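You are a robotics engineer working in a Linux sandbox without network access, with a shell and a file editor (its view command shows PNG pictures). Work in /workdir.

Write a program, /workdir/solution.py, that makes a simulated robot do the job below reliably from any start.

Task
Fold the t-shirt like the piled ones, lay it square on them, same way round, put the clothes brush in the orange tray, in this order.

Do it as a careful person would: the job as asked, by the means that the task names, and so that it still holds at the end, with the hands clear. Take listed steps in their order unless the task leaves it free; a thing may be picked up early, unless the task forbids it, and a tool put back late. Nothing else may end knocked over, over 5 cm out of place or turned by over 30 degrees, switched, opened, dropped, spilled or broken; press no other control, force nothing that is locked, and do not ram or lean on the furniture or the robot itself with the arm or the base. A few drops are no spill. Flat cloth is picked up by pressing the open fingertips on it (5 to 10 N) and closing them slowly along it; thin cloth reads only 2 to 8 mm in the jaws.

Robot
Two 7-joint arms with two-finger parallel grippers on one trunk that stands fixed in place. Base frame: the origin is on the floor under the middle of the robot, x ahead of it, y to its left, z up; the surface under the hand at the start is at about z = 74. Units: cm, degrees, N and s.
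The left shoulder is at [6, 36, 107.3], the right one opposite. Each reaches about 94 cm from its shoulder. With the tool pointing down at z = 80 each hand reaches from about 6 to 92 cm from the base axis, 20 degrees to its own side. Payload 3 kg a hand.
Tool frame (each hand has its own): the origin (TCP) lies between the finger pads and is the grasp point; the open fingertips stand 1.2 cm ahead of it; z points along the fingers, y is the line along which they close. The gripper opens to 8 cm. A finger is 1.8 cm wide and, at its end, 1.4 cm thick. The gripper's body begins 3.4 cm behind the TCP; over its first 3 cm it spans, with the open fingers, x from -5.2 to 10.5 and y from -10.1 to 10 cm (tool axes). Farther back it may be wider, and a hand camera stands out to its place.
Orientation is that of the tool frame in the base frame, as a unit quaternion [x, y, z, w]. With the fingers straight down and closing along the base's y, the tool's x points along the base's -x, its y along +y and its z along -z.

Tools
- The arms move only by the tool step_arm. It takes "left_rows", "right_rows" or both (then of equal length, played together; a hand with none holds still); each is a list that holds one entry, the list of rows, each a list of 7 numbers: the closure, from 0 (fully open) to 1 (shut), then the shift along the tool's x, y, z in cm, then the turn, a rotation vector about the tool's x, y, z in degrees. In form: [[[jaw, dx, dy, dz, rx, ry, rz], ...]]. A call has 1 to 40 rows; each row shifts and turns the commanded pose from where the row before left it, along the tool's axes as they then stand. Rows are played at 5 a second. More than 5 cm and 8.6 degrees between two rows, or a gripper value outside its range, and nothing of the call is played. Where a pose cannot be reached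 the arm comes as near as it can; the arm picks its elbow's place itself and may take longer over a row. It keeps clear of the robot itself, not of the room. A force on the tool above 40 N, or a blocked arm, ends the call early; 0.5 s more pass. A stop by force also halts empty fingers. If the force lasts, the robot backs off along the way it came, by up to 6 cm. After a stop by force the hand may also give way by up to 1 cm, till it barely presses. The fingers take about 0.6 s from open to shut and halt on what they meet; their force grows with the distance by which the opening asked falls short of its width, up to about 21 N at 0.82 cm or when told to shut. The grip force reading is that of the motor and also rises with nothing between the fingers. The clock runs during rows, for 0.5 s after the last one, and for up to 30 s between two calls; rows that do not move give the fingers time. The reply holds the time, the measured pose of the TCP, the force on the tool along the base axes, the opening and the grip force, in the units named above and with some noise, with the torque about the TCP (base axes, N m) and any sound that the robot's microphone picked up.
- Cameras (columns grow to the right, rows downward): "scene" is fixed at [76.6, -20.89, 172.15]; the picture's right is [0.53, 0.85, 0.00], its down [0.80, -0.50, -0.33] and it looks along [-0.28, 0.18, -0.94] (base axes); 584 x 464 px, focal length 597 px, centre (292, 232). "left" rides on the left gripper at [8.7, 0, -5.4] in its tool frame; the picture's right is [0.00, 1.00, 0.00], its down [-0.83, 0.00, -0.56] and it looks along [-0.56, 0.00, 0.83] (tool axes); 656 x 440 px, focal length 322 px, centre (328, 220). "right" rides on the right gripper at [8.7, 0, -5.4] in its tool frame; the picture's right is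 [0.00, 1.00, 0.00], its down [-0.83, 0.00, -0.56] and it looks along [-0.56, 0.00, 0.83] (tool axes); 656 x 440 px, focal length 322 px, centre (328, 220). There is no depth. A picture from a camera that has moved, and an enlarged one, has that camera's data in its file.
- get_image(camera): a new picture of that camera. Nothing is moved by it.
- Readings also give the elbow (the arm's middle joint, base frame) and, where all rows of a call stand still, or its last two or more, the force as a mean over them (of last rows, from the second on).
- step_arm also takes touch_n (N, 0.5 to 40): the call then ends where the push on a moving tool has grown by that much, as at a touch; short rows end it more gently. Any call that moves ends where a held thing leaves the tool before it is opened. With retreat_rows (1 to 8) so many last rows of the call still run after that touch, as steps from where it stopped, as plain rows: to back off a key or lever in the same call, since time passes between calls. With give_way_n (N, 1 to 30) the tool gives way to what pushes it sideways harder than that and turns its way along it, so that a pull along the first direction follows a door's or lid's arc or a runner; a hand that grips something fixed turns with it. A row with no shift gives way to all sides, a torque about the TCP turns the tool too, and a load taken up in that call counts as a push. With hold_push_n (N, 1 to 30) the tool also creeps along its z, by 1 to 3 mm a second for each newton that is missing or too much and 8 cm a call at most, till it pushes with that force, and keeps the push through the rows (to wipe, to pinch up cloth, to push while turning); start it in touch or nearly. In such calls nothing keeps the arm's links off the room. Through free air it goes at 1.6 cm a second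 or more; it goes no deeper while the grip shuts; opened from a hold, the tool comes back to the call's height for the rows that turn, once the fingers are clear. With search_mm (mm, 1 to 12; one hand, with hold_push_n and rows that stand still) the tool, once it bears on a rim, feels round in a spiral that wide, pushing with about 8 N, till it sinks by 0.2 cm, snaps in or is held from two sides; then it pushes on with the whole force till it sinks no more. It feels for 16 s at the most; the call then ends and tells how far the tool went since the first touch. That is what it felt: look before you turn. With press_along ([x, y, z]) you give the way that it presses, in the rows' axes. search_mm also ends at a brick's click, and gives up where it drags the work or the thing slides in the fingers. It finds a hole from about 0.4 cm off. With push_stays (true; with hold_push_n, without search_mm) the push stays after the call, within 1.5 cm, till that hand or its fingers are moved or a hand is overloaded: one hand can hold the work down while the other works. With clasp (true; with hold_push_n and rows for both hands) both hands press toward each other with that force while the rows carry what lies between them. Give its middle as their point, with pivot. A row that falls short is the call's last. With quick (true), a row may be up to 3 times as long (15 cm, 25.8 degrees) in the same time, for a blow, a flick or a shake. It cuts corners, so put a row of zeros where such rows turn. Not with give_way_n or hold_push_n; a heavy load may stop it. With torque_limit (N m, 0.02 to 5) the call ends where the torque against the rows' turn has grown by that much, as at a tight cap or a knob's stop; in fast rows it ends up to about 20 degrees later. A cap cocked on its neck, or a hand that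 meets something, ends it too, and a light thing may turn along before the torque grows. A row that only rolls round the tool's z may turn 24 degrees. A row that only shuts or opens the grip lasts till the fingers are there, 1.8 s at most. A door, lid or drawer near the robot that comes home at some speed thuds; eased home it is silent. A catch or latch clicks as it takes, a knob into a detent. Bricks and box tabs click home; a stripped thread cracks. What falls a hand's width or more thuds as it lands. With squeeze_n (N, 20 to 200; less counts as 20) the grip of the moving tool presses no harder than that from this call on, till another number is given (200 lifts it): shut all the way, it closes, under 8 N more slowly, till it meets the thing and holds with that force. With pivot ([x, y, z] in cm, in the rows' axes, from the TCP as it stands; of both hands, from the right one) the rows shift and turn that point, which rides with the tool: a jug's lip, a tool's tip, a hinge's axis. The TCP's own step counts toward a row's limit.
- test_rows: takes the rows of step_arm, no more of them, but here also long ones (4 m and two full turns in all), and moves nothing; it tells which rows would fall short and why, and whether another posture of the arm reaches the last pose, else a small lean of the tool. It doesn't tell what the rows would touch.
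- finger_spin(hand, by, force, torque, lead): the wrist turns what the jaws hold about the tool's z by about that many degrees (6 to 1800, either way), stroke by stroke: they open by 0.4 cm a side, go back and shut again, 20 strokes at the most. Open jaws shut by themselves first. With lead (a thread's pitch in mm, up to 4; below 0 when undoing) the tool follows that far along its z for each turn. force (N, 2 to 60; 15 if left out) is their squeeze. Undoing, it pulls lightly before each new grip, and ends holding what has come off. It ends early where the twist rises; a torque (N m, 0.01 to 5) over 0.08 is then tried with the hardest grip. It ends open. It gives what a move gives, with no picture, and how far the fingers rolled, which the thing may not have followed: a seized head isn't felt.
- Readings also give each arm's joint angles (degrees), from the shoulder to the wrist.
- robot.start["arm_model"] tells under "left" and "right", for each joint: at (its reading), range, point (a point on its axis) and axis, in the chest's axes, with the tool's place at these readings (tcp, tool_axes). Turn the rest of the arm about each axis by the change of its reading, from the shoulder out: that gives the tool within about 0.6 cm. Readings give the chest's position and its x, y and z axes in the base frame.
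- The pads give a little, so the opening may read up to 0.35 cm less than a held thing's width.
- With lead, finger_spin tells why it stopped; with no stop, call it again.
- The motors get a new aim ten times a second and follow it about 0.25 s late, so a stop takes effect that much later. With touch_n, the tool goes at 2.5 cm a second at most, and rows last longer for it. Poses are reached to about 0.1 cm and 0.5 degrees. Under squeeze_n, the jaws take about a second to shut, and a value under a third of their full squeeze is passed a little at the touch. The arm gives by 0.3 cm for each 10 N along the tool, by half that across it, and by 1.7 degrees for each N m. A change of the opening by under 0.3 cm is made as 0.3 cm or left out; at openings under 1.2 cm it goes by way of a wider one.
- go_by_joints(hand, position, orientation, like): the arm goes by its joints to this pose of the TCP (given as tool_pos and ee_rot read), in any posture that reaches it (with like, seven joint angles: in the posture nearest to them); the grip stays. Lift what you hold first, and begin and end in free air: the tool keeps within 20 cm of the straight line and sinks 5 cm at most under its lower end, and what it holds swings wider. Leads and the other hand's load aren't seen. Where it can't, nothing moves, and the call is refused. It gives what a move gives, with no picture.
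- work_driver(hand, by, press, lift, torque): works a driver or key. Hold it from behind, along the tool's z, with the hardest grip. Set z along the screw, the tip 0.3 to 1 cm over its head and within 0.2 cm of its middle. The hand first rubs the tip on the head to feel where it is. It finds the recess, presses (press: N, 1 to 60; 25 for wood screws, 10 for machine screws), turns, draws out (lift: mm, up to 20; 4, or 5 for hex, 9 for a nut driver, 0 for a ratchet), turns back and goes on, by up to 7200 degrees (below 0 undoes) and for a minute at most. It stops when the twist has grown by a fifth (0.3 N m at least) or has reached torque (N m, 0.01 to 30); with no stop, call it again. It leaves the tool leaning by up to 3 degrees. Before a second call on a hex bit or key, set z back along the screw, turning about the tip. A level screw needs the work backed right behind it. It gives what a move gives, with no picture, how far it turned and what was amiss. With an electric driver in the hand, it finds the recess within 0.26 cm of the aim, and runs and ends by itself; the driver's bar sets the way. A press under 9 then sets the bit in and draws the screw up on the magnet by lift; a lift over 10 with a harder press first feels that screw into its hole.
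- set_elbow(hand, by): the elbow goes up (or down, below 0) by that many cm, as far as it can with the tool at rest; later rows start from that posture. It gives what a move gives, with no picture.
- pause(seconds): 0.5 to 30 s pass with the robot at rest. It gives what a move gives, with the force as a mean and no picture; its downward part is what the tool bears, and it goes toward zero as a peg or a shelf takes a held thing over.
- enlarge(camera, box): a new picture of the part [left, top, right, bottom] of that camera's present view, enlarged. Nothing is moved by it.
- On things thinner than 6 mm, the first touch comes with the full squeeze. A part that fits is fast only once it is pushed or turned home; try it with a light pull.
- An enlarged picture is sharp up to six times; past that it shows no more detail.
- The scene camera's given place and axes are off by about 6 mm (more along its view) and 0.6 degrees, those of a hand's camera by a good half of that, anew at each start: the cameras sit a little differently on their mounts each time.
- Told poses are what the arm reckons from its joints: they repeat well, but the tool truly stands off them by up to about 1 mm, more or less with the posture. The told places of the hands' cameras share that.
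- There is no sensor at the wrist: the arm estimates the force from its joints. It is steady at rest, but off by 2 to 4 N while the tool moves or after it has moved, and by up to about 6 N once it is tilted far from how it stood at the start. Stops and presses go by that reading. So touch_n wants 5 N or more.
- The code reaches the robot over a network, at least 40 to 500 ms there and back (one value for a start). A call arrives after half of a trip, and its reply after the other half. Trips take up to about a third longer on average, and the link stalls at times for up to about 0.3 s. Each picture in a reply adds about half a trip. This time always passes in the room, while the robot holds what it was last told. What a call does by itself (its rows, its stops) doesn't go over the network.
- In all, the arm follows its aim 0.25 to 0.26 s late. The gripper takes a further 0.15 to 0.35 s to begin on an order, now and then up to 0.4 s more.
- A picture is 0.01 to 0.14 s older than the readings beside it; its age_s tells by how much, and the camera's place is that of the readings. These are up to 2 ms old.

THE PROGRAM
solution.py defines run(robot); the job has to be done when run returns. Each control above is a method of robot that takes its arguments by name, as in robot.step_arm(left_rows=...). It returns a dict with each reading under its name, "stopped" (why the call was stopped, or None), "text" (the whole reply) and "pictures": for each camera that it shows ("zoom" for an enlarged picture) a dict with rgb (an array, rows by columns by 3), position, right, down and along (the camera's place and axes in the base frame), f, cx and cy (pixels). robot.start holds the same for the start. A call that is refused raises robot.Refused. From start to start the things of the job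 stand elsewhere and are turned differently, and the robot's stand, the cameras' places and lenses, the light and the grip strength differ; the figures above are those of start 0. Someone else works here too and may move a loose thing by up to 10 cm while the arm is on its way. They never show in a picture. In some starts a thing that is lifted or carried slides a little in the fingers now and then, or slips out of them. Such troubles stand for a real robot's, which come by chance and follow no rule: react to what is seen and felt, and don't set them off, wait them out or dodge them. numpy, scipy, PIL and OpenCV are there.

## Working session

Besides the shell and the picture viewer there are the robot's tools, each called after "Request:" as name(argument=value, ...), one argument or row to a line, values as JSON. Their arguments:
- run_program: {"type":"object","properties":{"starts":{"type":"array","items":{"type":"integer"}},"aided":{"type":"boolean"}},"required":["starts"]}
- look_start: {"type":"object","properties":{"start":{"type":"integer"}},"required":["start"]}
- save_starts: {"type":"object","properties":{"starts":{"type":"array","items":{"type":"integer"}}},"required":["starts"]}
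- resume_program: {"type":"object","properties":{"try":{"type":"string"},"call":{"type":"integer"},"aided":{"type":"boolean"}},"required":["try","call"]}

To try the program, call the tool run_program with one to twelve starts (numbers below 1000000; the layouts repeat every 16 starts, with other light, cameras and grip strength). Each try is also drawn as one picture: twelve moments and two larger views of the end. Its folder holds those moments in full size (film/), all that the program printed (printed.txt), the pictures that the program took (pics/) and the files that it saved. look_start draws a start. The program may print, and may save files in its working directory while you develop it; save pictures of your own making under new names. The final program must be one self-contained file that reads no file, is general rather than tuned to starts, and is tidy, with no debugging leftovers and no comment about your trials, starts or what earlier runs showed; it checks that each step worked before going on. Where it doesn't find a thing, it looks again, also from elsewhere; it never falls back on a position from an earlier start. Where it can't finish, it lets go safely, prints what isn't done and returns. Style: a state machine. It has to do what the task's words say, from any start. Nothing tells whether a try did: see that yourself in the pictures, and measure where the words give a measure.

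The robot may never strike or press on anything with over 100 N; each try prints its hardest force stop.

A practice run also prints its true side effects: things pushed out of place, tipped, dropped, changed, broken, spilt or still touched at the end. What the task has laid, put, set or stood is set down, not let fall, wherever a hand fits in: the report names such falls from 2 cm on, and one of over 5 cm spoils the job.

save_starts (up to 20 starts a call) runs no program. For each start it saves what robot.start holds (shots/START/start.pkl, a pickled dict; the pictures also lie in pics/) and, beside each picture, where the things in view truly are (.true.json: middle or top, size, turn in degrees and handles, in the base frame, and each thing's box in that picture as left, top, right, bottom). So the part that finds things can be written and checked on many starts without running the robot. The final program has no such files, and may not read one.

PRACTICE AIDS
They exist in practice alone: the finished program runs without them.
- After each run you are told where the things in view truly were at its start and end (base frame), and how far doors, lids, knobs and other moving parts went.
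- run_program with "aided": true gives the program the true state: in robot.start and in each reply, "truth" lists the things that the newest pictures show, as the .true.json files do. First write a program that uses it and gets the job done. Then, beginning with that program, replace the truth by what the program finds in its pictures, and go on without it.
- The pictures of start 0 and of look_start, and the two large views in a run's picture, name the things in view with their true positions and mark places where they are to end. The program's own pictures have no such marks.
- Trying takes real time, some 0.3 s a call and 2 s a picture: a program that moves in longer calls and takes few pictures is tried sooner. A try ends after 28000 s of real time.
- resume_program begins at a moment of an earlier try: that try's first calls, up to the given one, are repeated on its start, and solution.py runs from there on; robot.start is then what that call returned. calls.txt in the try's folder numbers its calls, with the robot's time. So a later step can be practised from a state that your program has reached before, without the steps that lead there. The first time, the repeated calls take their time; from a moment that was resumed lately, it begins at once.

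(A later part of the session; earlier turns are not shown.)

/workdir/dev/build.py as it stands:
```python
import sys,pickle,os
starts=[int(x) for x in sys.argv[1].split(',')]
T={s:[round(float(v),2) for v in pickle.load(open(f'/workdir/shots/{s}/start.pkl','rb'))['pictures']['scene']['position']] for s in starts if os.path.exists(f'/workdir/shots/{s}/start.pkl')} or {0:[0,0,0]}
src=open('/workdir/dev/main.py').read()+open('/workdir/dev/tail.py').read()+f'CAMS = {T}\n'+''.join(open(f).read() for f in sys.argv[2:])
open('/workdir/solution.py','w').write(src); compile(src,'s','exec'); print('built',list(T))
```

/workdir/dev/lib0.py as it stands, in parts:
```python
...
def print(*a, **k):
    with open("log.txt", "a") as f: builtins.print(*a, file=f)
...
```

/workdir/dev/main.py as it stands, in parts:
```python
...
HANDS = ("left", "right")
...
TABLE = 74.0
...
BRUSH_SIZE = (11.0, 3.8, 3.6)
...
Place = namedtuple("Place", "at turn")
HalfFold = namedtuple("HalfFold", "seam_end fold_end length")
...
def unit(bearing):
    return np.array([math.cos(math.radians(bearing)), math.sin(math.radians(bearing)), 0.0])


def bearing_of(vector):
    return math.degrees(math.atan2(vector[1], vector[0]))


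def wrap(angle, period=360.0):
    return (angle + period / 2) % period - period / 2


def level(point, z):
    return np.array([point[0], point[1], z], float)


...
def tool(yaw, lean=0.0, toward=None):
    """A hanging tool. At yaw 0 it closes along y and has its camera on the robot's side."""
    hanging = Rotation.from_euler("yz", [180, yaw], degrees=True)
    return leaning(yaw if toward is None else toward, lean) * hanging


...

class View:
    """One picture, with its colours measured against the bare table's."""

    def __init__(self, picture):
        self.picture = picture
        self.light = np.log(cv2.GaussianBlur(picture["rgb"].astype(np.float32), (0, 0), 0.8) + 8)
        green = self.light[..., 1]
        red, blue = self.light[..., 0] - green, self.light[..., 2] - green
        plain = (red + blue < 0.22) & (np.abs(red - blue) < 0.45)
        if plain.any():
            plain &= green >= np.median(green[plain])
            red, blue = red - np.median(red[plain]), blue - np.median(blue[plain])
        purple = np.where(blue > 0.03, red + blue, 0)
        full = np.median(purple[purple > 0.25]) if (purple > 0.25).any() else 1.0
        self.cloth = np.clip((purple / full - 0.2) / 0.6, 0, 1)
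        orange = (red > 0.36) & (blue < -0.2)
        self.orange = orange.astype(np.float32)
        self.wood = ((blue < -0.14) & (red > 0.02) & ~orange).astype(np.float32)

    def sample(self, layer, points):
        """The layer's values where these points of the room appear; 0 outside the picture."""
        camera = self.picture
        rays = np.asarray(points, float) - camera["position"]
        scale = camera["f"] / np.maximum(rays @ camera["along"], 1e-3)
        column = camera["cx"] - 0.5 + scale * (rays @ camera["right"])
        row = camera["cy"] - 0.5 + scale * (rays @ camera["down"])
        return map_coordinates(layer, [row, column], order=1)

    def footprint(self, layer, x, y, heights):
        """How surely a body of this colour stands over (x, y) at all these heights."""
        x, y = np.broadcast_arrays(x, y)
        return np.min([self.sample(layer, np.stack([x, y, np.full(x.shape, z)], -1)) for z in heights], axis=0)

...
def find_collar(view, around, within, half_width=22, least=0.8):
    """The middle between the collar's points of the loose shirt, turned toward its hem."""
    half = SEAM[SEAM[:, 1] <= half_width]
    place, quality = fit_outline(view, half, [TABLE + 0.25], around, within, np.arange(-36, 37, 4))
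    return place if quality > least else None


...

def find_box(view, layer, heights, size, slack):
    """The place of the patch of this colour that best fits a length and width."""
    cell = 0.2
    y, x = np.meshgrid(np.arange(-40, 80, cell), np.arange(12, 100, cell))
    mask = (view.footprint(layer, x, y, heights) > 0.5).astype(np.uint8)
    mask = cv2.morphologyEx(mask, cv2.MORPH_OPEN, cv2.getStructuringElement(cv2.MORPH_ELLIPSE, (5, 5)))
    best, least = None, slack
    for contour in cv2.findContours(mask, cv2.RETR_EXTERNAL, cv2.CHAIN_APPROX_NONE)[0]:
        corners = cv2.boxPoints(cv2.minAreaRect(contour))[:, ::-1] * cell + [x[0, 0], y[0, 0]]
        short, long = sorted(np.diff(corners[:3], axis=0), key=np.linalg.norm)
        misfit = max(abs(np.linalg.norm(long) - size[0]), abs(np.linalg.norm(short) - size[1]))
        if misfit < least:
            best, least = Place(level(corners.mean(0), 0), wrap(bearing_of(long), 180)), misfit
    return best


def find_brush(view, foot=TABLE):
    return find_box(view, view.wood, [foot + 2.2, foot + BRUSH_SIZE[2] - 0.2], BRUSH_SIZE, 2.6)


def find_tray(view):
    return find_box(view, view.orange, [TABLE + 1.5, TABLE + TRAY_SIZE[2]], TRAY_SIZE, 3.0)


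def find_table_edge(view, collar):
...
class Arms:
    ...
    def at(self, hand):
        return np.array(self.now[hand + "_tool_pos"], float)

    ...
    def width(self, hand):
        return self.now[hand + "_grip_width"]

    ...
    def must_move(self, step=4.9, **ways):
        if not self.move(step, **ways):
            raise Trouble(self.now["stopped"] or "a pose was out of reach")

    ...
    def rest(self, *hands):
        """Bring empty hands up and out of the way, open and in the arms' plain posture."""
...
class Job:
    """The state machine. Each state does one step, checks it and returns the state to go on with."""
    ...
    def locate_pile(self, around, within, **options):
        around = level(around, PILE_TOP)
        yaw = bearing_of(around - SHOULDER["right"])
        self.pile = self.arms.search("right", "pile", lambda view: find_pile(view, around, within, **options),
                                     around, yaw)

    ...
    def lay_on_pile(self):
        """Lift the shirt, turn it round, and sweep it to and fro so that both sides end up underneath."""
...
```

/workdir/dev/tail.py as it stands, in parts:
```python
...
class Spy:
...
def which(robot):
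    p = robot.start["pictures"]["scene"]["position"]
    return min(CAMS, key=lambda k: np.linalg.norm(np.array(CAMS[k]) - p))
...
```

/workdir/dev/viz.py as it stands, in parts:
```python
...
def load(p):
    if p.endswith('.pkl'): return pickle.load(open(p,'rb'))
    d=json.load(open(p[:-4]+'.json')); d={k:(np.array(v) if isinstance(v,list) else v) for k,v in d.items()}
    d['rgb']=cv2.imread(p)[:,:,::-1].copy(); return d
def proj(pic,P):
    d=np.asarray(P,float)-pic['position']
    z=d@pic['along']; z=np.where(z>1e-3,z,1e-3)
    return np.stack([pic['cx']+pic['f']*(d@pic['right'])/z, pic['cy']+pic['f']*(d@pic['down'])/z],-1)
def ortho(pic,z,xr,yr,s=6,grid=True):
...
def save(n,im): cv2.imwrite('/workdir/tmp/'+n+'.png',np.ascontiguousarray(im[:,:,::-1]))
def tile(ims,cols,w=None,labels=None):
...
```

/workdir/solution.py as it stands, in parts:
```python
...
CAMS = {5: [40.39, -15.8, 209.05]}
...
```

View /workdir/tmp/a.png

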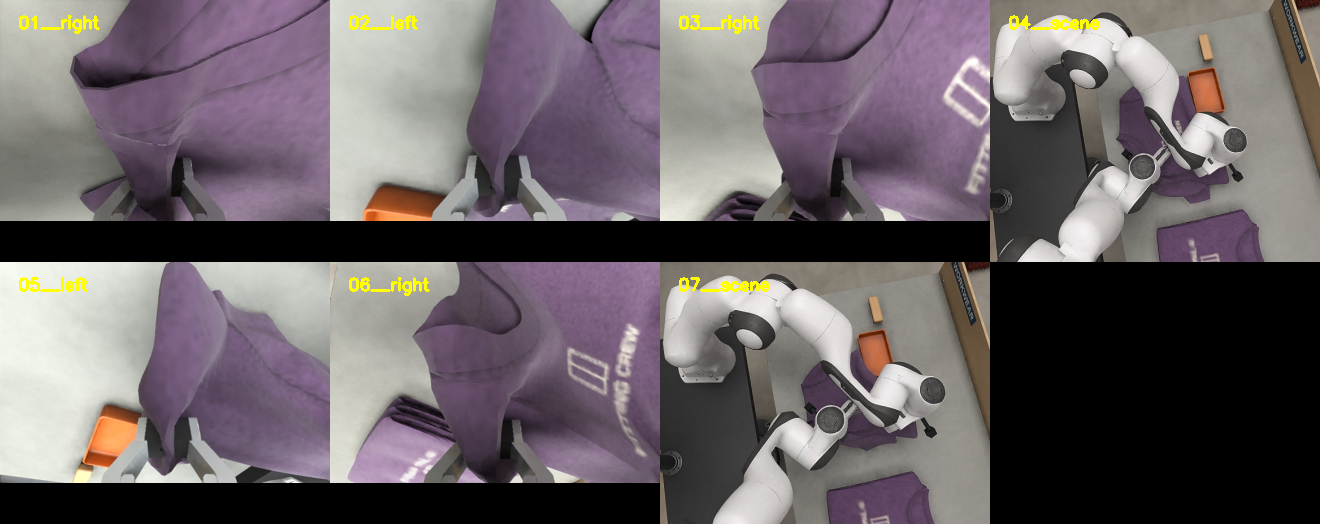

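```bash
cd /workdir/dev; ls ../runs/042_start13/ | grep snap | tr '\n' ' '; python3 - <<'E'
from viz import *
import main as M
fs=sorted(glob.glob('/workdir/runs/042_start13/snap_*brush*.pkl'))
ims=[];lab=[]
for f in fs:
    p=load(f); v=M.View(p); r=M.find_brush(v)
    b=[(t['centre'],t['yaw'],t.get('tilt')) for t in (p.get('truth') or []) if 'brush' in t['name']]
    print(f.split('snap_')[1][:16],None if r is None else (r.at[:2].round(1),round(r.turn)),b)
    im=p['rgb'].copy(); im[v.wood>0]=(0.5*im[v.wood>0]+[0,127,0]).astype(np.uint8); ims.append(im); lab.append(f.split('snap_')[1][:2])
save('a',tile(ims[-8:],4,330,lab[-8:]))
E
grep -B1 STOP ../runs/042_start13/log.txt | cut -c1-170 | head; grep -c . ../runs/044_start6/log.txt
```

```text
snap_01_survey_right.pkl snap_02_survey_right.pkl snap_03_survey_left.pkl snap_04_clear_brush_left.pkl snap_05_clear_brush_left.pkl snap_06_clear_brush_right.pkl snap_07_clear_brush_left.pkl snap_08_clear_brush_right.pkl snap_09_clear_brush_right.pkl snap_10_clear_brush_left.pkl snap_11_clear_brush_left.pkl snap_12_clear_brush_left.pkl snap_13_stow_brush_left.pkl snap_14_stow_brush_left.pkl snap_15_stow_brush_left.pkl 04_clear_brush_l None [([28.9, 25.3, 75.8], -168.0, 0)]
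05_clear_brush_l (array([28.8, 25.5]), 11) [([28.9, 25.3, 75.8], -168.0, 0)]
06_clear_brush_r (array([29.2, 25. ]), 12) [([28.9, 25.3, 75.8], -168.0, 0)]
07_clear_brush_l (array([37.1, 25.7]), 13) [([37.1, 25.5, 75.8], -167.0, 0)]
08_clear_brush_r (array([37.4, 25.2]), 13) [([37.1, 25.5, 75.8], -167.0, 0)]
09_clear_brush_r None [([50.7, 23.2, 80.7], -168.0, 0)]
10_clear_brush_l (array([50.7, 23.4]), 12) [([50.7, 23.3, 75.8], -168.0, 0)]
11_clear_brush_l (array([50.7, 23.2]), 12) [([50.7, 23.3, 75.8], -168.0, 0)]
12_clear_brush_l (array([ 96.9, -34.8]), -90) [([48.4, 31.0, 75.8], -165.0, 180)]
13_stow_brush_le None [([48.4, 31.0, 75.8], -165.0, 180)]
14_stow_brush_le None [([48.4, 31.0, 75.8], -165.0, 180)]
15_stow_brush_le (array([ 96.7, -23. ]), -90) [([48.4, 31.0, 75.8], -165.0, 180)]
(104) 44 step 78.4 l:[49.9,29.6,81.1] F=-1.3 w=0.0 j=[2,15,5,148,-4,18,43] r:[46.0,-40.0,106.0] F=0.9 w=5.78 j=[-5,-25,0,146,0,59,-6]
(104)    STOP stopped in row 5 (left hand): the held thing left the tool; the commanded pose is now the measured one
54
```

View /workdir/tmp/a.png

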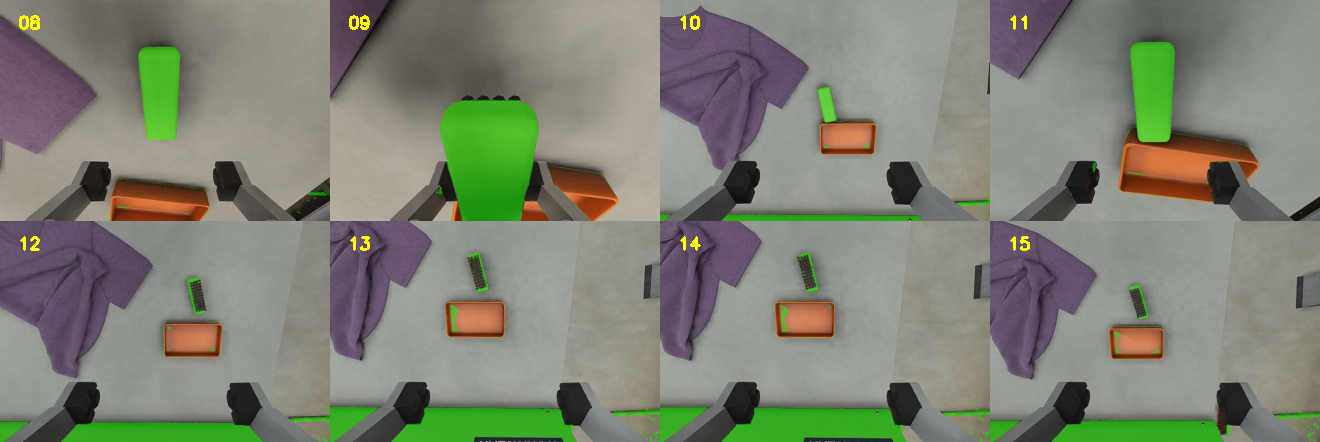

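```bash
cd /workdir/dev; cp main.py main_v1.py; python3 - <<'E'
s=open('main.py').read()
old=s[s.index('        self.wood = ((blue'):s.index('    def sample(self')]
new='''        wood = (blue < -0.14) & (red > 0.02) & ~orange
        bristles = (green < np.median(green[plain]) - 0.8) & (self.cloth < 0.3) & ~orange if plain.any() else False
        self.brush = (wood | bristles & (cv2.dilate(wood.astype(np.uint8), np.ones((21, 21))) > 0)).astype(np.float32)

'''
s=s.replace(old,new)
old=s[s.index('def find_box('):s.index('def find_tray(')]
new='''def find_box(view, layer, heights, size, slack):
    """The place of the patch of this colour, seen whole, that best fits a length and width."""
    cell = 0.2
    y, x = np.meshgrid(np.arange(-40, 80, cell), np.arange(12, 100, cell))
    mask = (view.footprint(layer, x, y, heights) > 0.5).astype(np.uint8)
    brush = cv2.getStructuringElement(cv2.MORPH_ELLIPSE, (5, 5))
    mask = cv2.morphologyEx(cv2.morphologyEx(mask, cv2.MORPH_CLOSE, brush), cv2.MORPH_OPEN, brush)
    seen = (view.footprint(np.ones_like(layer), x, y, heights) > 0.5).astype(np.uint8)
    seen = cv2.erode(seen, brush, borderValue=0)
    best, least = None, slack
    for contour in cv2.findContours(mask, cv2.RETR_EXTERNAL, cv2.CHAIN_APPROX_NONE)[0]:
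        corners = cv2.boxPoints(cv2.minAreaRect(contour))[:, ::-1] * cell + [x[0, 0], y[0, 0]]
        short, long = sorted(np.diff(corners[:3], axis=0), key=np.linalg.norm)
        misfit = max(abs(np.linalg.norm(long) - size[0]), abs(np.linalg.norm(short) - size[1]))
        if misfit < least and seen[contour[:, 0, 1], contour[:, 0, 0]].all():
            best, least = Place(level(corners.mean(0), 0), wrap(bearing_of(long), 180)), misfit
    return best


def find_brush(view, foot=TABLE):
    return find_box(view, view.brush, [foot + 1.2, foot + BRUSH_SIZE[2] - 0.2], BRUSH_SIZE, 2.6)


'''.replace('brush = cv2.getStr','disc = cv2.getStr').replace('CLOSE, brush','CLOSE, disc').replace('OPEN, brush','OPEN, disc').replace('seen, brush','seen, disc')
s=s.replace(old,new)
open('main.py','w').write(s)
E
cat > btest.py <<'E'
from viz import *
import main as M, main_v1 as M1, collections
res=collections.defaultdict(list)
for f in sorted(glob.glob('/workdir/runs/04*/snap_*brush*.pkl')):
    p=load(f)
    b=[t for t in (p.get('truth') or []) if 'brush' in t['name']]
    if b and b[0]['centre'][2]>77: continue
    foot=74.4 if 'check' in f else 74
    for nm,m in (('new',M),('old',M1)):
        r=m.find_brush(m.View(p),foot)
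        if r is None:
            if b: print(nm,'miss',f[14:],b[0]['centre'],b[0].get('tilt'))
        elif not b: print(nm,'false',f[14:],r.at)
        else:
            e=r.at[:2]-b[0]['centre'][:2]; a=M.wrap(r.turn-b[0]['yaw'],180); res[nm].append([*e,a])
            if np.hypot(*e)>0.9 or abs(a)>4: print(nm,'off',f[14:],e.round(1),round(a),b[0].get('tilt'))
for k,v in res.items(): print(k,len(v),np.mean(v,0).round(2),np.std(v,0).round(2))
E
python3 btest.py 2>&1 | grep -v "^old" | tail -50
```

```text
new off 042_start12/snap_36_stow_brush_left.pkl [-0.4 -1.1] 0 0
new miss 042_start12/snap_37_stow_brush_left.pkl [67.0, 9.3, 76.2] 0
new miss 042_start12/snap_39_check_brush_left.pkl [67.0, 9.3, 76.2] 0
new off 042_start12/snap_40_stow_brush_left.pkl [-0.4 -1.2] 6 0
new off 042_start12/snap_41_stow_brush_left.pkl [ 0.4 -1. ] -2 0
new miss 042_start12/snap_43_check_brush_left.pkl [67.0, 9.3, 76.2] 0
new off 042_start12/snap_44_stow_brush_left.pkl [-0.1 -1.4] 9 0
new off 042_start12/snap_45_stow_brush_left.pkl [-0.5 -1.2] 3 0
new miss 042_start12/snap_47_check_brush_left.pkl [67.0, 9.3, 76.2] 0
new off 042_start12/snap_48_stow_brush_left.pkl [-0.5 -1.2] 3 0
new off 042_start12/snap_49_stow_brush_left.pkl [ 0.2 -1.3] -8 0
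new miss 042_start12/snap_51_check_brush_left.pkl [67.0, 9.3, 76.2] 0
new off 042_start12/snap_52_stow_brush_left.pkl [-0.5 -1.3] 7 0
new off 042_start12/snap_53_stow_brush_left.pkl [-0.3 -1.2] -3 0
new miss 042_start12/snap_55_check_brush_left.pkl [67.1, 9.2, 76.2] 0
new off 042_start12/snap_56_stow_brush_left.pkl [-0.7 -1.2] 3 0
new miss 042_start12/snap_57_stow_brush_left.pkl [67.1, 9.2, 76.2] 0
new miss 042_start12/snap_59_check_brush_left.pkl [67.1, 9.2, 76.2] 0
new miss 042_start12/snap_60_stow_brush_left.pkl [67.1, 9.2, 76.2] 0
new miss 042_start12/snap_61_stow_brush_left.pkl [67.1, 9.2, 76.2] 0
new miss 042_start12/snap_63_check_brush_left.pkl [67.2, 9.2, 76.2] 0
new off 042_start12/snap_64_stow_brush_left.pkl [-0.6 -1.3] 6 0
new off 042_start12/snap_65_stow_brush_left.pkl [ 0.3 -1.1] 1 0
new miss 042_start12/snap_67_check_brush_left.pkl [67.3, 9.2, 76.2] 0
new off 042_start12/snap_68_stow_brush_left.pkl [-0.6 -1.2] 5 0
new miss 042_start12/snap_69_stow_brush_left.pkl [67.3, 9.2, 76.2] 0
new miss 042_start12/snap_71_check_brush_left.pkl [67.3, 9.2, 76.2] 0
new miss 042_start12/snap_72_stow_brush_left.pkl [67.3, 9.2, 76.2] 0
new off 042_start12/snap_73_stow_brush_left.pkl [-0.5 -1.2] 4 0
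new miss 042_start12/snap_75_check_brush_left.pkl [67.3, 9.2, 76.2] 0
new off 042_start12/snap_76_stow_brush_left.pkl [-0.1 -1.4] 10 0
new off 042_start12/snap_77_stow_brush_left.pkl [ 0.4 -1.1] -6 0
new miss 042_start12/snap_79_check_brush_left.pkl [67.3, 9.2, 76.2] 0
new miss 042_start13/snap_04_clear_brush_left.pkl [28.9, 25.3, 75.8] 0
new miss 042_start5/snap_27_check_brush_left.pkl [67.0, 25.1, 76.2] 0
new off 042_start7/snap_07_clear_brush_left.pkl [0.2 1. ] -17 0
new miss 042_start7/snap_21_check_brush_left.pkl [77.3, 20.6, 76.2] 0
new off 042_start9/snap_07_clear_brush_left.pkl [0.7 1.1] 0 0
new miss 042_start9/snap_21_check_brush_left.pkl [72.2, 25.5, 76.2] 0
new off 044_start2/snap_07_clear_brush_left.pkl [ -3.3 -16.4] -5 0
new off 044_start4/snap_07_clear_brush_left.pkl [0.1 0.5] -15 0
new off 044_start6/snap_07_clear_brush_left.pkl [0.  0.2] -14 0
new miss 044_start6/snap_15_check_brush_left.pkl [72.0, 15.0, 76.2] 0
new miss 044_start6/snap_16_stow_brush_left.pkl [72.0, 15.0, 76.2] 0
new miss 044_start6/snap_17_stow_brush_left.pkl [72.0, 15.0, 76.2] 0
new miss 044_start6/snap_20_check_brush_left.pkl [72.1, 15.0, 76.2] 0
new off 044_start7/snap_07_clear_brush_left.pkl [0.  0.9] -14 0
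new off 044_start8/snap_07_clear_brush_left.pkl [ -3.6 -15.9] -7 0
new off 044_start9/snap_07_clear_brush_left.pkl [0.8 1.2] 0 0
new 171 [-0.13 -0.21 -0.05] [0.47 1.82 3.26]
```

```bash
cd /workdir/dev; cat > ptest.py <<'E'
from viz import *
import main as M
def fp(view, around, z):
    x, y = np.meshgrid(around[0]+np.arange(-13, 13, 0.2), around[1]+np.arange(-15, 15, 0.2))
    green = view.footprint(view.light[...,1], x, y, [z]); cloth=view.footprint(view.cloth,x,y,[z])
    inside = cv2.morphologyEx((cloth>0.6).astype(np.uint8), cv2.MORPH_CLOSE, np.ones((15,15)))>0
    base=np.median(green[cloth>0.6])
    w=np.clip(green-base-0.2,0,0.3)*(cloth<0.8)*cv2.erode(inside.astype(np.uint8),np.ones((7,7)))
    P=np.c_[x.ravel(),y.ravel()]; c=np.average(P,0,w.ravel()); C=np.cov(P.T,aweights=w.ravel())
    ev,V=np.linalg.eigh(C)
    return c,M.wrap(M.bearing_of(V[:,0]),180),w.sum()*0.04,np.sqrt(ev)
fs=sorted(glob.glob('/workdir/runs/044*/snap_*half_left.pkl'))[::2]+sorted(glob.glob('/workdir/runs/042*/snap_*half_fold_left.pkl'))+sorted(glob.glob('/workdir/runs/035*/snap_*half_left.pkl'))
for f in fs:
    p=load(f); t=[t for t in p['truth'] if t['name']=='purple t-shirt'][0]; v=M.View(p)
    n=np.array(t['neck'])
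    c,a,area,sd=fp(v,[n[0]+19,10],74.9)
    d=n[:2]-c
    col=M.find_collar(v,n-[2.6,0,0],4,half_width=14,least=0)
    print(f[14:26],c.round(1),round(a,1),round(area,1),sd.round(1),'neck rel',round(d@M.unit(a)[:2],1),round(d@M.unit(a+90)[:2],1),'raw',d.round(1),'collar',(col.at[:2]-c).round(1),round(col.turn))
E
python3 ptest.py
```

```text
044_start0/s [58.4  9.7] -3.1 12.4 [2.6 4. ] neck rel -16.7 -1.5 raw [-16.7  -0.6] collar [-23.8  -4.7] 0
044_start1/s [51.7 11.4] -75.1 14.6 [3.8 4.6] neck rel -4.0 -20.4 raw [-20.7  -1.4] collar [-23.8  -0.6] 2
044_start12/ [50.4  9.9] -3.8 13.9 [2.7 3.9] neck rel -20.0 -0.8 raw [-20.    0.6] collar [-22.9   0.4] -1
044_start14/ [56.5 10.3] -3.4 13.0 [2.6 4. ] neck rel -19.5 -1.4 raw [-19.5  -0.2] collar [-22.4   0.4] -1
044_start2/s [56.8 11.2] -3.0 12.5 [2.6 3.9] neck rel -19.9 -1.6 raw [-19.9  -0.6] collar [-22.7  -0.2] 0
044_start3/s [57.9 10.9] -28.0 13.9 [3.6 5. ] neck rel -17.8 -9.8 raw [-20.3  -0.3] collar [-25.1   2.5] -1
044_start4/s [52.3  9.6] -2.8 12.6 [2.6 3.9] neck rel -20.1 -1.6 raw [-20.2  -0.6] collar [-22.6  -1.1] 2
044_start5/s [50.3 12. ] -3.1 13.0 [2.6 3.9] neck rel -19.8 -1.4 raw [-19.8  -0.3] collar [-22.4  -0. ] -1
044_start7/s [57.9 10.7] 14.8 13.2 [2.9 4.3] neck rel -19.3 4.3 raw [-19.8  -0.8] collar [-22.8  -0.4] -1
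044_start8/s [51.8 11.4] -3.1 12.9 [2.6 3.9] neck rel -19.6 -0.6 raw [-19.6   0.4] collar [-22.4   0.1] -2
044_start9/s [52.4 10.7] -2.5 13.0 [2.6 3.9] neck rel -20.4 -2.0 raw [-20.5  -1.1] collar [-22.7  -0.9] 1
042_start0/s [61.6  9.8] -18.2 18.8 [6.  6.4] neck rel -22.2 -8.0 raw [-23.6  -0.6] collar [-26.3  -0.6] 3
042_start1/s [52.1  9.3] 39.2 15.0 [3.  7.4] neck rel -15.6 13.8 raw [-20.8   0.8] collar [-24.3   1.7] 2
042_start11/ [49.7 11.1] -6.8 12.1 [2.7 4. ] neck rel -18.2 -3.6 raw [-18.5  -1.5] collar [-21.5  -0.5] 6
042_start12/ [51.9 11.2] -38.0 15.1 [3.  6.5] neck rel -15.7 -14.0 raw [-21.   -1.4] collar [-24.1  -1.7] 1
042_start5/s [51.3 11.3] -65.0 14.1 [3.7 4.3] neck rel -8.1 -19.1 raw [-20.7  -0.7] collar [-23.3  -0.7] 2
042_start7/s [57.2 11. ] -2.2 12.9 [2.6 3.8] neck rel -19.5 -0.8 raw [-19.5  -0.1] collar [-21.6   0.2] 4
042_start9/s [55.4 10.8] -66.2 17.1 [5.7 5.8] neck rel -8.3 -20.8 raw [-22.3  -0.8] collar [-24.3  -1.2] 9
035_start105 [53.3 11.6] -1.7 13.0 [2.6 3.9] neck rel -20.5 -1.0 raw [-20.5  -0.3] collar [-22.2   0.2] 0
035_start121 [53.3 11.1] -0.3 13.5 [2.7 4. ] neck rel -20.3 -0.8 raw [-20.3  -0.7] collar [-22.7  -0.5] 1
035_start137 [52.8 10.5] -0.8 12.8 [2.6 3.9] neck rel -20.2 0.0 raw [-20.2   0.3] collar [-22.5   0. ] -1
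035_start153 [52.6 11.5] -2.6 13.7 [2.7 4. ] neck rel -20.0 -0.7 raw [-20.    0.2] collar [-22.7   0.6] -2
035_start169 [52.6 11. ] -1.1 13.5 [2.6 3.9] neck rel -20.0 -0.3 raw [-20.    0.1] collar [-22.5   0.3] -2
035_start185 [52.6 11.2] -1.9 12.9 [2.6 4. ] neck rel -19.4 -0.9 raw [-19.5  -0.3] collar [-22.6   0.2] -2
035_start25/ [52.2 10.7] -0.9 13.0 [2.6 3.9] neck rel -19.5 -1.3 raw [-19.5  -1. ] collar [-22.3  -0.7] 2
035_start41/ [52.9 10.9] -1.8 12.9 [2.6 4. ] neck rel -19.6 -1.2 raw [-19.7  -0.6] collar [-22.1  -0.7] 5
035_start57/ [52.9 11.7] -3.5 13.8 [2.7 4. ] neck rel -20.6 -1.3 raw [-20.6  -0. ] collar [-23.2   0.7] -3
035_start73/ [52.5 11.3] -3.2 12.9 [2.6 3.8] neck rel -20.0 -0.5 raw [-19.9   0.6] collar [-22.3   0.1] -2
035_start89/ [52.6 11. ] -1.9 13.1 [2.6 3.9] neck rel -19.6 -0.8 raw [-19.6  -0.2] collar [-22.2   0.1] -1
035_start9/s [53.  10.7] -1.2 12.4 [2.6 3.9] neck rel -20.3 -1.4 raw [-20.3  -1. ] collar [-22.4  -1.1] 1
```

```bash
cd /workdir/dev; python3 btest.py 2>&1 | grep "^old" | grep -v start12 | tail -20; python3 - <<'E'
from viz import *
import main as M
fs=['042_start12/snap_39_check_brush_left','042_start5/snap_27_check_brush_left','044_start6/snap_15_check_brush_left','042_start7/snap_21_check_brush_left','042_start7/snap_07_clear_brush_left','044_start2/snap_07_clear_brush_left','042_start9/snap_07_clear_brush_left','042_start13/snap_12_clear_brush_left']
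a=[];b=[]
for f in fs:
    p=load('/workdir/runs/'+f+'.pkl'); v=M.View(p)
    t=[t for t in p['truth'] if 'brush' in t['name']][0]; c=t['centre']
    xr=(c[0]-11,c[0]+11); yr=(c[1]-11,c[1]+11)
    a.append(ortho(p,77,xr,yr,7.3,False)); q=dict(p); q['rgb']=np.dstack([v.orange*255,v.brush*255,v.cloth*255]).astype(np.uint8); b.append(ortho(q,77,xr,yr,7.3,False))
    uv=proj(p,np.array([c[0],c[1],77.6])).astype(int); print(f,p['rgb'][uv[1],uv[0]], np.median(p['rgb'].reshape(-1,3),0))
save('a',tile(a+b,8))
E
```

```text
old off 041_start11/snap_10_clear_brush_left.pkl [-0.9  0.5] 0 0
old miss 041_start13/snap_04_clear_brush_left.pkl [28.9, 25.3, 75.8] 0
old off 041_start13/snap_15_clear_brush_left.pkl [1.1 0.1] -7 90
old off 042_start0/snap_33_check_brush_left.pkl [0.5 1.1] 11 0
old miss 042_start13/snap_04_clear_brush_left.pkl [28.9, 25.3, 75.8] 0
old off 042_start13/snap_12_clear_brush_left.pkl [ 48.5 -65.8] 75 180
old miss 042_start13/snap_13_stow_brush_left.pkl [48.4, 31.0, 75.8] 180
old miss 042_start13/snap_14_stow_brush_left.pkl [48.4, 31.0, 75.8] 180
old off 042_start13/snap_15_stow_brush_left.pkl [ 48.3 -54. ] 75 180
old off 042_start5/snap_27_check_brush_left.pkl [-1.3  0.3] 0 0
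old off 042_start7/snap_21_check_brush_left.pkl [ 0.9 -0.7] -5 0
old off 044_start6/snap_07_clear_brush_left.pkl [-0.2 -1.1] -1 0
old miss 044_start6/snap_15_check_brush_left.pkl [72.0, 15.0, 76.2] 0
old off 044_start6/snap_17_stow_brush_left.pkl [ 0.1 -1.3] -12 0
old off 044_start6/snap_20_check_brush_left.pkl [ 0.3 -1.2] 6 0
old off 044_start8/snap_07_clear_brush_left.pkl [-1.1 -0.5] 0 0
old 185 [ 0.46 -0.72  0.89] [5.02 6.24 7.92]
042_start12/snap_39_check_brush_left [168 141 105] [151. 155. 150.]
042_start5/snap_27_check_brush_left [218 180 134] [192. 193. 185.]
044_start6/snap_15_check_brush_left [183 148 103] [154. 151. 141.]
042_start7/snap_21_check_brush_left [193 159 124] [146. 144. 142.]
042_start7/snap_07_clear_brush_left [223 183 142] [157. 156. 156.]
044_start2/snap_07_clear_brush_left [254 227 167] [188. 181. 166.]
042_start9/snap_07_clear_brush_left [238 210 160] [175. 175. 167.]
042_start13/snap_12_clear_brush_left [57 52 48] [137. 137. 129.]
```

View /workdir/tmp/a.png

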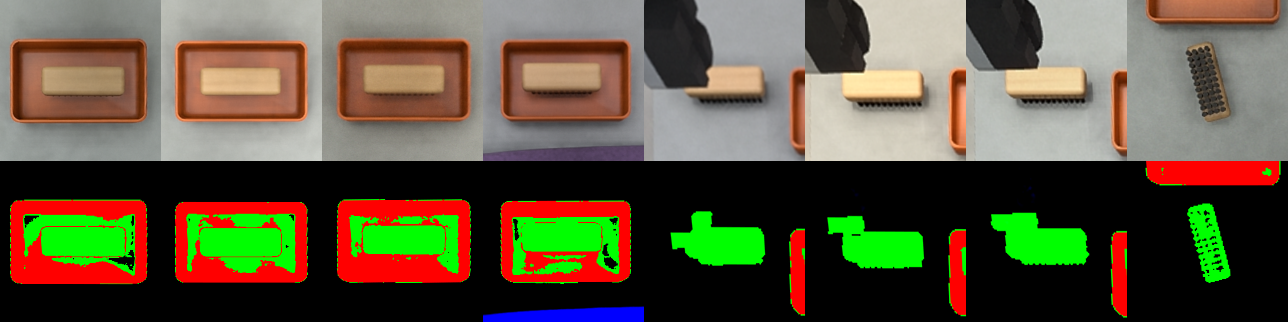

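```bash
cd /workdir/dev; python3 - <<'E'
s=open('main.py').read()
old=s[s.index('        orange = (red > 0.36)'):s.index('    def sample(self')]
new='''        self.orange = solid((red > 0.3) & (blue < -0.15) & (red + blue > 0.03))
        self.wood = solid((red > 0.02) & (blue < -0.14) & (red + blue < 0))

'''
s=s.replace(old,new)
s=s.replace('''class View:''','''def solid(mask):
    """The patches of a mask, each filled out to its convex hull."""
    mask = cv2.morphologyEx(mask.astype(np.uint8), cv2.MORPH_CLOSE, np.ones((3, 3)))
    filled = np.zeros(mask.shape, np.float32)
    for contour in cv2.findContours(mask, cv2.RETR_EXTERNAL, cv2.CHAIN_APPROX_SIMPLE)[0]:
        cv2.fillConvexPoly(filled, cv2.convexHull(contour), 1.0)
    return filled


class View:''')
s=s.replace("view.brush, [foot + 1.2,","view.wood, [foot + 2.2,")
s=s.replace("cv2.morphologyEx(cv2.morphologyEx(mask, cv2.MORPH_CLOSE, disc), cv2.MORPH_OPEN, disc)","cv2.morphologyEx(mask, cv2.MORPH_OPEN, disc)")
open('main.py','w').write(s)
E
cat > btest.py <<'E'
from viz import *
import main as M, collections
res=collections.defaultdict(list)
for f in sorted(glob.glob('/workdir/runs/04*/snap_*brush*.pkl')+glob.glob('/workdir/runs/04*/snap_*survey_left.pkl')):
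    if '042_start12' in f and int(f.split('snap_')[1][:2])>48: continue
    p=load(f); v=M.View(p)
    for nm,key,fn in (('brush','brush',lambda: M.find_brush(v,74.4 if 'check' in f else 74)),('tray','orange tray',lambda: M.find_tray(v))):
        b=[t for t in (p.get('truth') or []) if key in t['name']]
        if b and b[0]['centre'][2]>77: continue
        if nm=='tray' and 'clear' in f or nm=='brush' and 'survey' in f: continue
        r=fn()
        if r is None:
            if b: print(nm,'miss',f[14:],b[0]['centre'],b[0].get('tilt'))
        elif b:
            e=r.at[:2]-b[0]['centre'][:2]; a=M.wrap(r.turn-b[0]['yaw'],180); res[nm].append([*e,a])
            if np.hypot(*e)>0.9 or abs(a)>4: print(nm,'off',f[14:],e.round(1),round(a),b[0].get('tilt'))
        elif nm=='brush': print(nm,'false',f[14:],r.at)
for k,v in res.items(): print(k,len(v),np.mean(v,0).round(2),np.std(v,0).round(2))
E
python3 btest.py 2>&1 | tail -50
```

```text
brush miss 042_start12/snap_29_stow_brush_left.pkl [67.0, 9.4, 76.2] 0
brush miss 042_start12/snap_30_stow_brush_left.pkl [67.0, 9.4, 76.2] 0
tray miss 042_start12/snap_30_stow_brush_left.pkl [67.0, 10.0, 75.7] 0
brush miss 042_start12/snap_31_check_brush_left.pkl [67.0, 9.4, 76.2] 0
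brush miss 042_start12/snap_32_stow_brush_left.pkl [67.0, 9.4, 76.2] 0
brush miss 042_start12/snap_33_stow_brush_left.pkl [67.0, 9.4, 76.2] 0
brush miss 042_start12/snap_34_stow_brush_left.pkl [67.0, 9.4, 76.2] 0
tray miss 042_start12/snap_34_stow_brush_left.pkl [67.0, 10.0, 75.7] 0
brush miss 042_start12/snap_35_check_brush_left.pkl [67.0, 9.3, 76.2] 0
brush miss 042_start12/snap_36_stow_brush_left.pkl [67.0, 9.3, 76.2] 0
brush miss 042_start12/snap_37_stow_brush_left.pkl [67.0, 9.3, 76.2] 0
brush miss 042_start12/snap_38_stow_brush_left.pkl [67.0, 9.3, 76.2] 0
tray miss 042_start12/snap_38_stow_brush_left.pkl [67.0, 9.9, 75.7] 0
brush miss 042_start12/snap_39_check_brush_left.pkl [67.0, 9.3, 76.2] 0
brush miss 042_start12/snap_40_stow_brush_left.pkl [67.0, 9.3, 76.2] 0
brush miss 042_start12/snap_41_stow_brush_left.pkl [67.0, 9.3, 76.2] 0
brush miss 042_start12/snap_42_stow_brush_left.pkl [67.0, 9.3, 76.2] 0
tray miss 042_start12/snap_42_stow_brush_left.pkl [67.0, 9.9, 75.7] 0
brush miss 042_start12/snap_43_check_brush_left.pkl [67.0, 9.3, 76.2] 0
brush miss 042_start12/snap_44_stow_brush_left.pkl [67.0, 9.3, 76.2] 0
brush miss 042_start12/snap_45_stow_brush_left.pkl [67.0, 9.3, 76.2] 0
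brush miss 042_start12/snap_46_stow_brush_left.pkl [67.0, 9.3, 76.2] 0
tray miss 042_start12/snap_46_stow_brush_left.pkl [67.1, 9.9, 75.7] 0
brush miss 042_start12/snap_47_check_brush_left.pkl [67.0, 9.3, 76.2] 0
brush miss 042_start12/snap_48_stow_brush_left.pkl [67.0, 9.3, 76.2] 0
brush miss 042_start13/snap_04_clear_brush_left.pkl [28.9, 25.3, 75.8] 0
brush miss 042_start13/snap_11_clear_brush_left.pkl [50.7, 23.3, 75.8] 0
tray miss 042_start5/snap_25_stow_brush_left.pkl [67.0, 25.0, 75.7] 0
tray miss 042_start5/snap_26_stow_brush_left.pkl [67.0, 25.0, 75.7] 0
brush miss 042_start5/snap_27_check_brush_left.pkl [67.0, 25.1, 76.2] 0
tray miss 042_start7/snap_19_stow_brush_left.pkl [77.0, 20.0, 75.7] 0
tray miss 042_start7/snap_20_stow_brush_left.pkl [77.0, 20.0, 75.7] 0
brush miss 042_start7/snap_21_check_brush_left.pkl [77.3, 20.6, 76.2] 0
tray miss 042_start9/snap_19_stow_brush_left.pkl [72.0, 25.0, 75.7] 0
tray miss 042_start9/snap_20_stow_brush_left.pkl [72.0, 25.0, 75.7] 0
brush miss 042_start9/snap_21_check_brush_left.pkl [72.2, 25.5, 76.2] 0
brush off 044_start2/snap_07_clear_brush_left.pkl [-0.8  0.5] 0 0
tray miss 044_start6/snap_13_stow_brush_left.pkl [72.0, 15.0, 75.7] 0
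tray miss 044_start6/snap_14_stow_brush_left.pkl [72.0, 15.0, 75.7] 0
brush miss 044_start6/snap_15_check_brush_left.pkl [72.0, 15.0, 76.2] 0
brush miss 044_start6/snap_16_stow_brush_left.pkl [72.0, 15.0, 76.2] 0
brush miss 044_start6/snap_17_stow_brush_left.pkl [72.0, 15.0, 76.2] 0
brush miss 044_start6/snap_18_stow_brush_left.pkl [72.0, 15.0, 76.2] 0
tray miss 044_start6/snap_18_stow_brush_left.pkl [72.0, 15.0, 75.7] 0
brush miss 044_start6/snap_19_stow_brush_left.pkl [72.0, 15.0, 76.2] 0
tray miss 044_start6/snap_19_stow_brush_left.pkl [72.0, 15.0, 75.7] 0
brush miss 044_start6/snap_20_check_brush_left.pkl [72.1, 15.0, 76.2] 0
brush off 044_start8/snap_07_clear_brush_left.pkl [-1.  -0.5] 0 0
brush 134 [-0.09  0.12  0.01] [0.32 0.32 0.75]
tray 52 [-0.03 -0.07  0.  ] [0.19 0.42 0.  ]
```

```bash
cd /workdir/dev; python3 - <<'E'
s=open('main.py').read()
old=s[s.index('        self.orange = solid('):s.index('    def sample(self')]
new='''        orange = (red > 0.36) & (blue < -0.2)
        fringe = cv2.dilate(orange.astype(np.uint8), np.ones((5, 5))) > 0
        self.orange = solid(orange)
        self.wood = solid((red > 0.02) & (blue < -0.14) & (red + blue < 0) & ~fringe)

'''
s=s.replace(old,new)
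open('main.py','w').write(s)
E
python3 btest.py 2>&1 | tail -50
```

```text
brush off 041_start11/snap_07_clear_brush_left.pkl [-0.8  0.5] -1 0
brush off 041_start11/snap_10_clear_brush_left.pkl [-0.9  0.5] 0 0
brush miss 041_start13/snap_04_clear_brush_left.pkl [28.9, 25.3, 75.8] 0
brush off 041_start13/snap_15_clear_brush_left.pkl [0.8 0.2] -4 90
tray miss 042_start0/snap_27_stow_brush_left.pkl [77.0, 10.0, 75.7] 0
tray miss 042_start0/snap_32_stow_brush_left.pkl [77.0, 10.0, 75.7] 0
tray miss 042_start1/snap_30_stow_brush_left.pkl [62.0, 25.0, 75.7] 0
tray miss 042_start1/snap_31_stow_brush_left.pkl [62.0, 25.0, 75.7] 0
tray miss 042_start11/snap_20_stow_brush_left.pkl [62.0, 20.0, 75.7] 0
tray miss 042_start11/snap_24_stow_brush_left.pkl [62.0, 20.0, 75.7] 0
tray miss 042_start12/snap_25_stow_brush_left.pkl [67.0, 10.0, 75.7] 0
tray miss 042_start12/snap_26_stow_brush_left.pkl [67.0, 10.0, 75.7] 0
tray miss 042_start12/snap_30_stow_brush_left.pkl [67.0, 10.0, 75.7] 0
tray miss 042_start12/snap_34_stow_brush_left.pkl [67.0, 10.0, 75.7] 0
tray miss 042_start12/snap_38_stow_brush_left.pkl [67.0, 9.9, 75.7] 0
tray miss 042_start12/snap_42_stow_brush_left.pkl [67.0, 9.9, 75.7] 0
tray miss 042_start12/snap_46_stow_brush_left.pkl [67.1, 9.9, 75.7] 0
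brush miss 042_start13/snap_04_clear_brush_left.pkl [28.9, 25.3, 75.8] 0
tray miss 042_start5/snap_25_stow_brush_left.pkl [67.0, 25.0, 75.7] 0
tray miss 042_start5/snap_26_stow_brush_left.pkl [67.0, 25.0, 75.7] 0
tray miss 042_start7/snap_19_stow_brush_left.pkl [77.0, 20.0, 75.7] 0
tray miss 042_start7/snap_20_stow_brush_left.pkl [77.0, 20.0, 75.7] 0
tray miss 042_start9/snap_19_stow_brush_left.pkl [72.0, 25.0, 75.7] 0
tray miss 042_start9/snap_20_stow_brush_left.pkl [72.0, 25.0, 75.7] 0
brush off 044_start2/snap_07_clear_brush_left.pkl [-0.8  0.5] 0 0
tray miss 044_start6/snap_13_stow_brush_left.pkl [72.0, 15.0, 75.7] 0
tray miss 044_start6/snap_14_stow_brush_left.pkl [72.0, 15.0, 75.7] 0
tray miss 044_start6/snap_18_stow_brush_left.pkl [72.0, 15.0, 75.7] 0
tray miss 044_start6/snap_19_stow_brush_left.pkl [72.0, 15.0, 75.7] 0
brush off 044_start8/snap_07_clear_brush_left.pkl [-1.  -0.5] 0 0
brush 170 [-0.07  0.04  0.02] [0.32 0.35 0.63]
tray 52 [-0.02 -0.06  0.02] [0.18 0.41 0.12]
```

```bash
cd /workdir; cat > dev/v.py <<'E'
CASES = [(44, -35, -2), (44, -35, 6), (47, -36, -2), (47, -36, -10), (50, -37, 4), (58, -35, -2), (61, -35, -2), (61, -35, -8), (64, -34, -8), (55, -35, 8), (44, -37, -10), (58, -37, 2)]
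V = {}
def variant(k): V["k"] = k
def run(robot):
    variant(list(CAMS).index(which(robot)))
    job = Job(Spy(robot)); arms = job.arms
    arms.rest(*HANDS)
    job.locate_pile([54, -76], 20); print("pile", job.pile.at.round(1), round(job.pile.turn, 1))
    arms.rest("right")
    x, y, t = CASES[V["k"]]; job.pile = Place(np.array([x, y, 0.]), t)
    X = (28, 35)[V["k"] % 2]
    job.half = HalfFold(np.array([X + 3.6, -2.5, 0]), np.array([X + 36, -2.5, 0]), 36)
    line = 0
    right, left = np.array([X + 7.6, -2.5, 80]), np.array([X + 33.6, -2.5, 80])
    right_turn, left_turn = tool(line - 52, 3, line + 38), tool(line - 245, 3, line + 205)
    arms.must_move(left=[(np.array([55, 25, 105]), tool(-90)), (np.array([64, 15, 100]), tool(-235)), (level(left, 88), left_turn), (left, left_turn)],
                   right=[(np.array([46, -32, 104]), tool(-20)), (np.array([45, -25, 100]), tool(-45)), (level(right, 88), right_turn), (right, right_turn)])
    job.holds_cloth = lambda: True
    try: Job.lay_on_pile(job)
    except Trouble as e: print(e)
    print(CASES[V["k"]], "short:", open("log.txt").read().count("SHORT"))
E
python3 dev/build.py 2,3,4,6,8,10,14,15,9,11,13,1 dev/v.py
```

```text
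built [2, 3, 4, 6, 8, 10, 14, 15, 9, 11, 13, 1]
```

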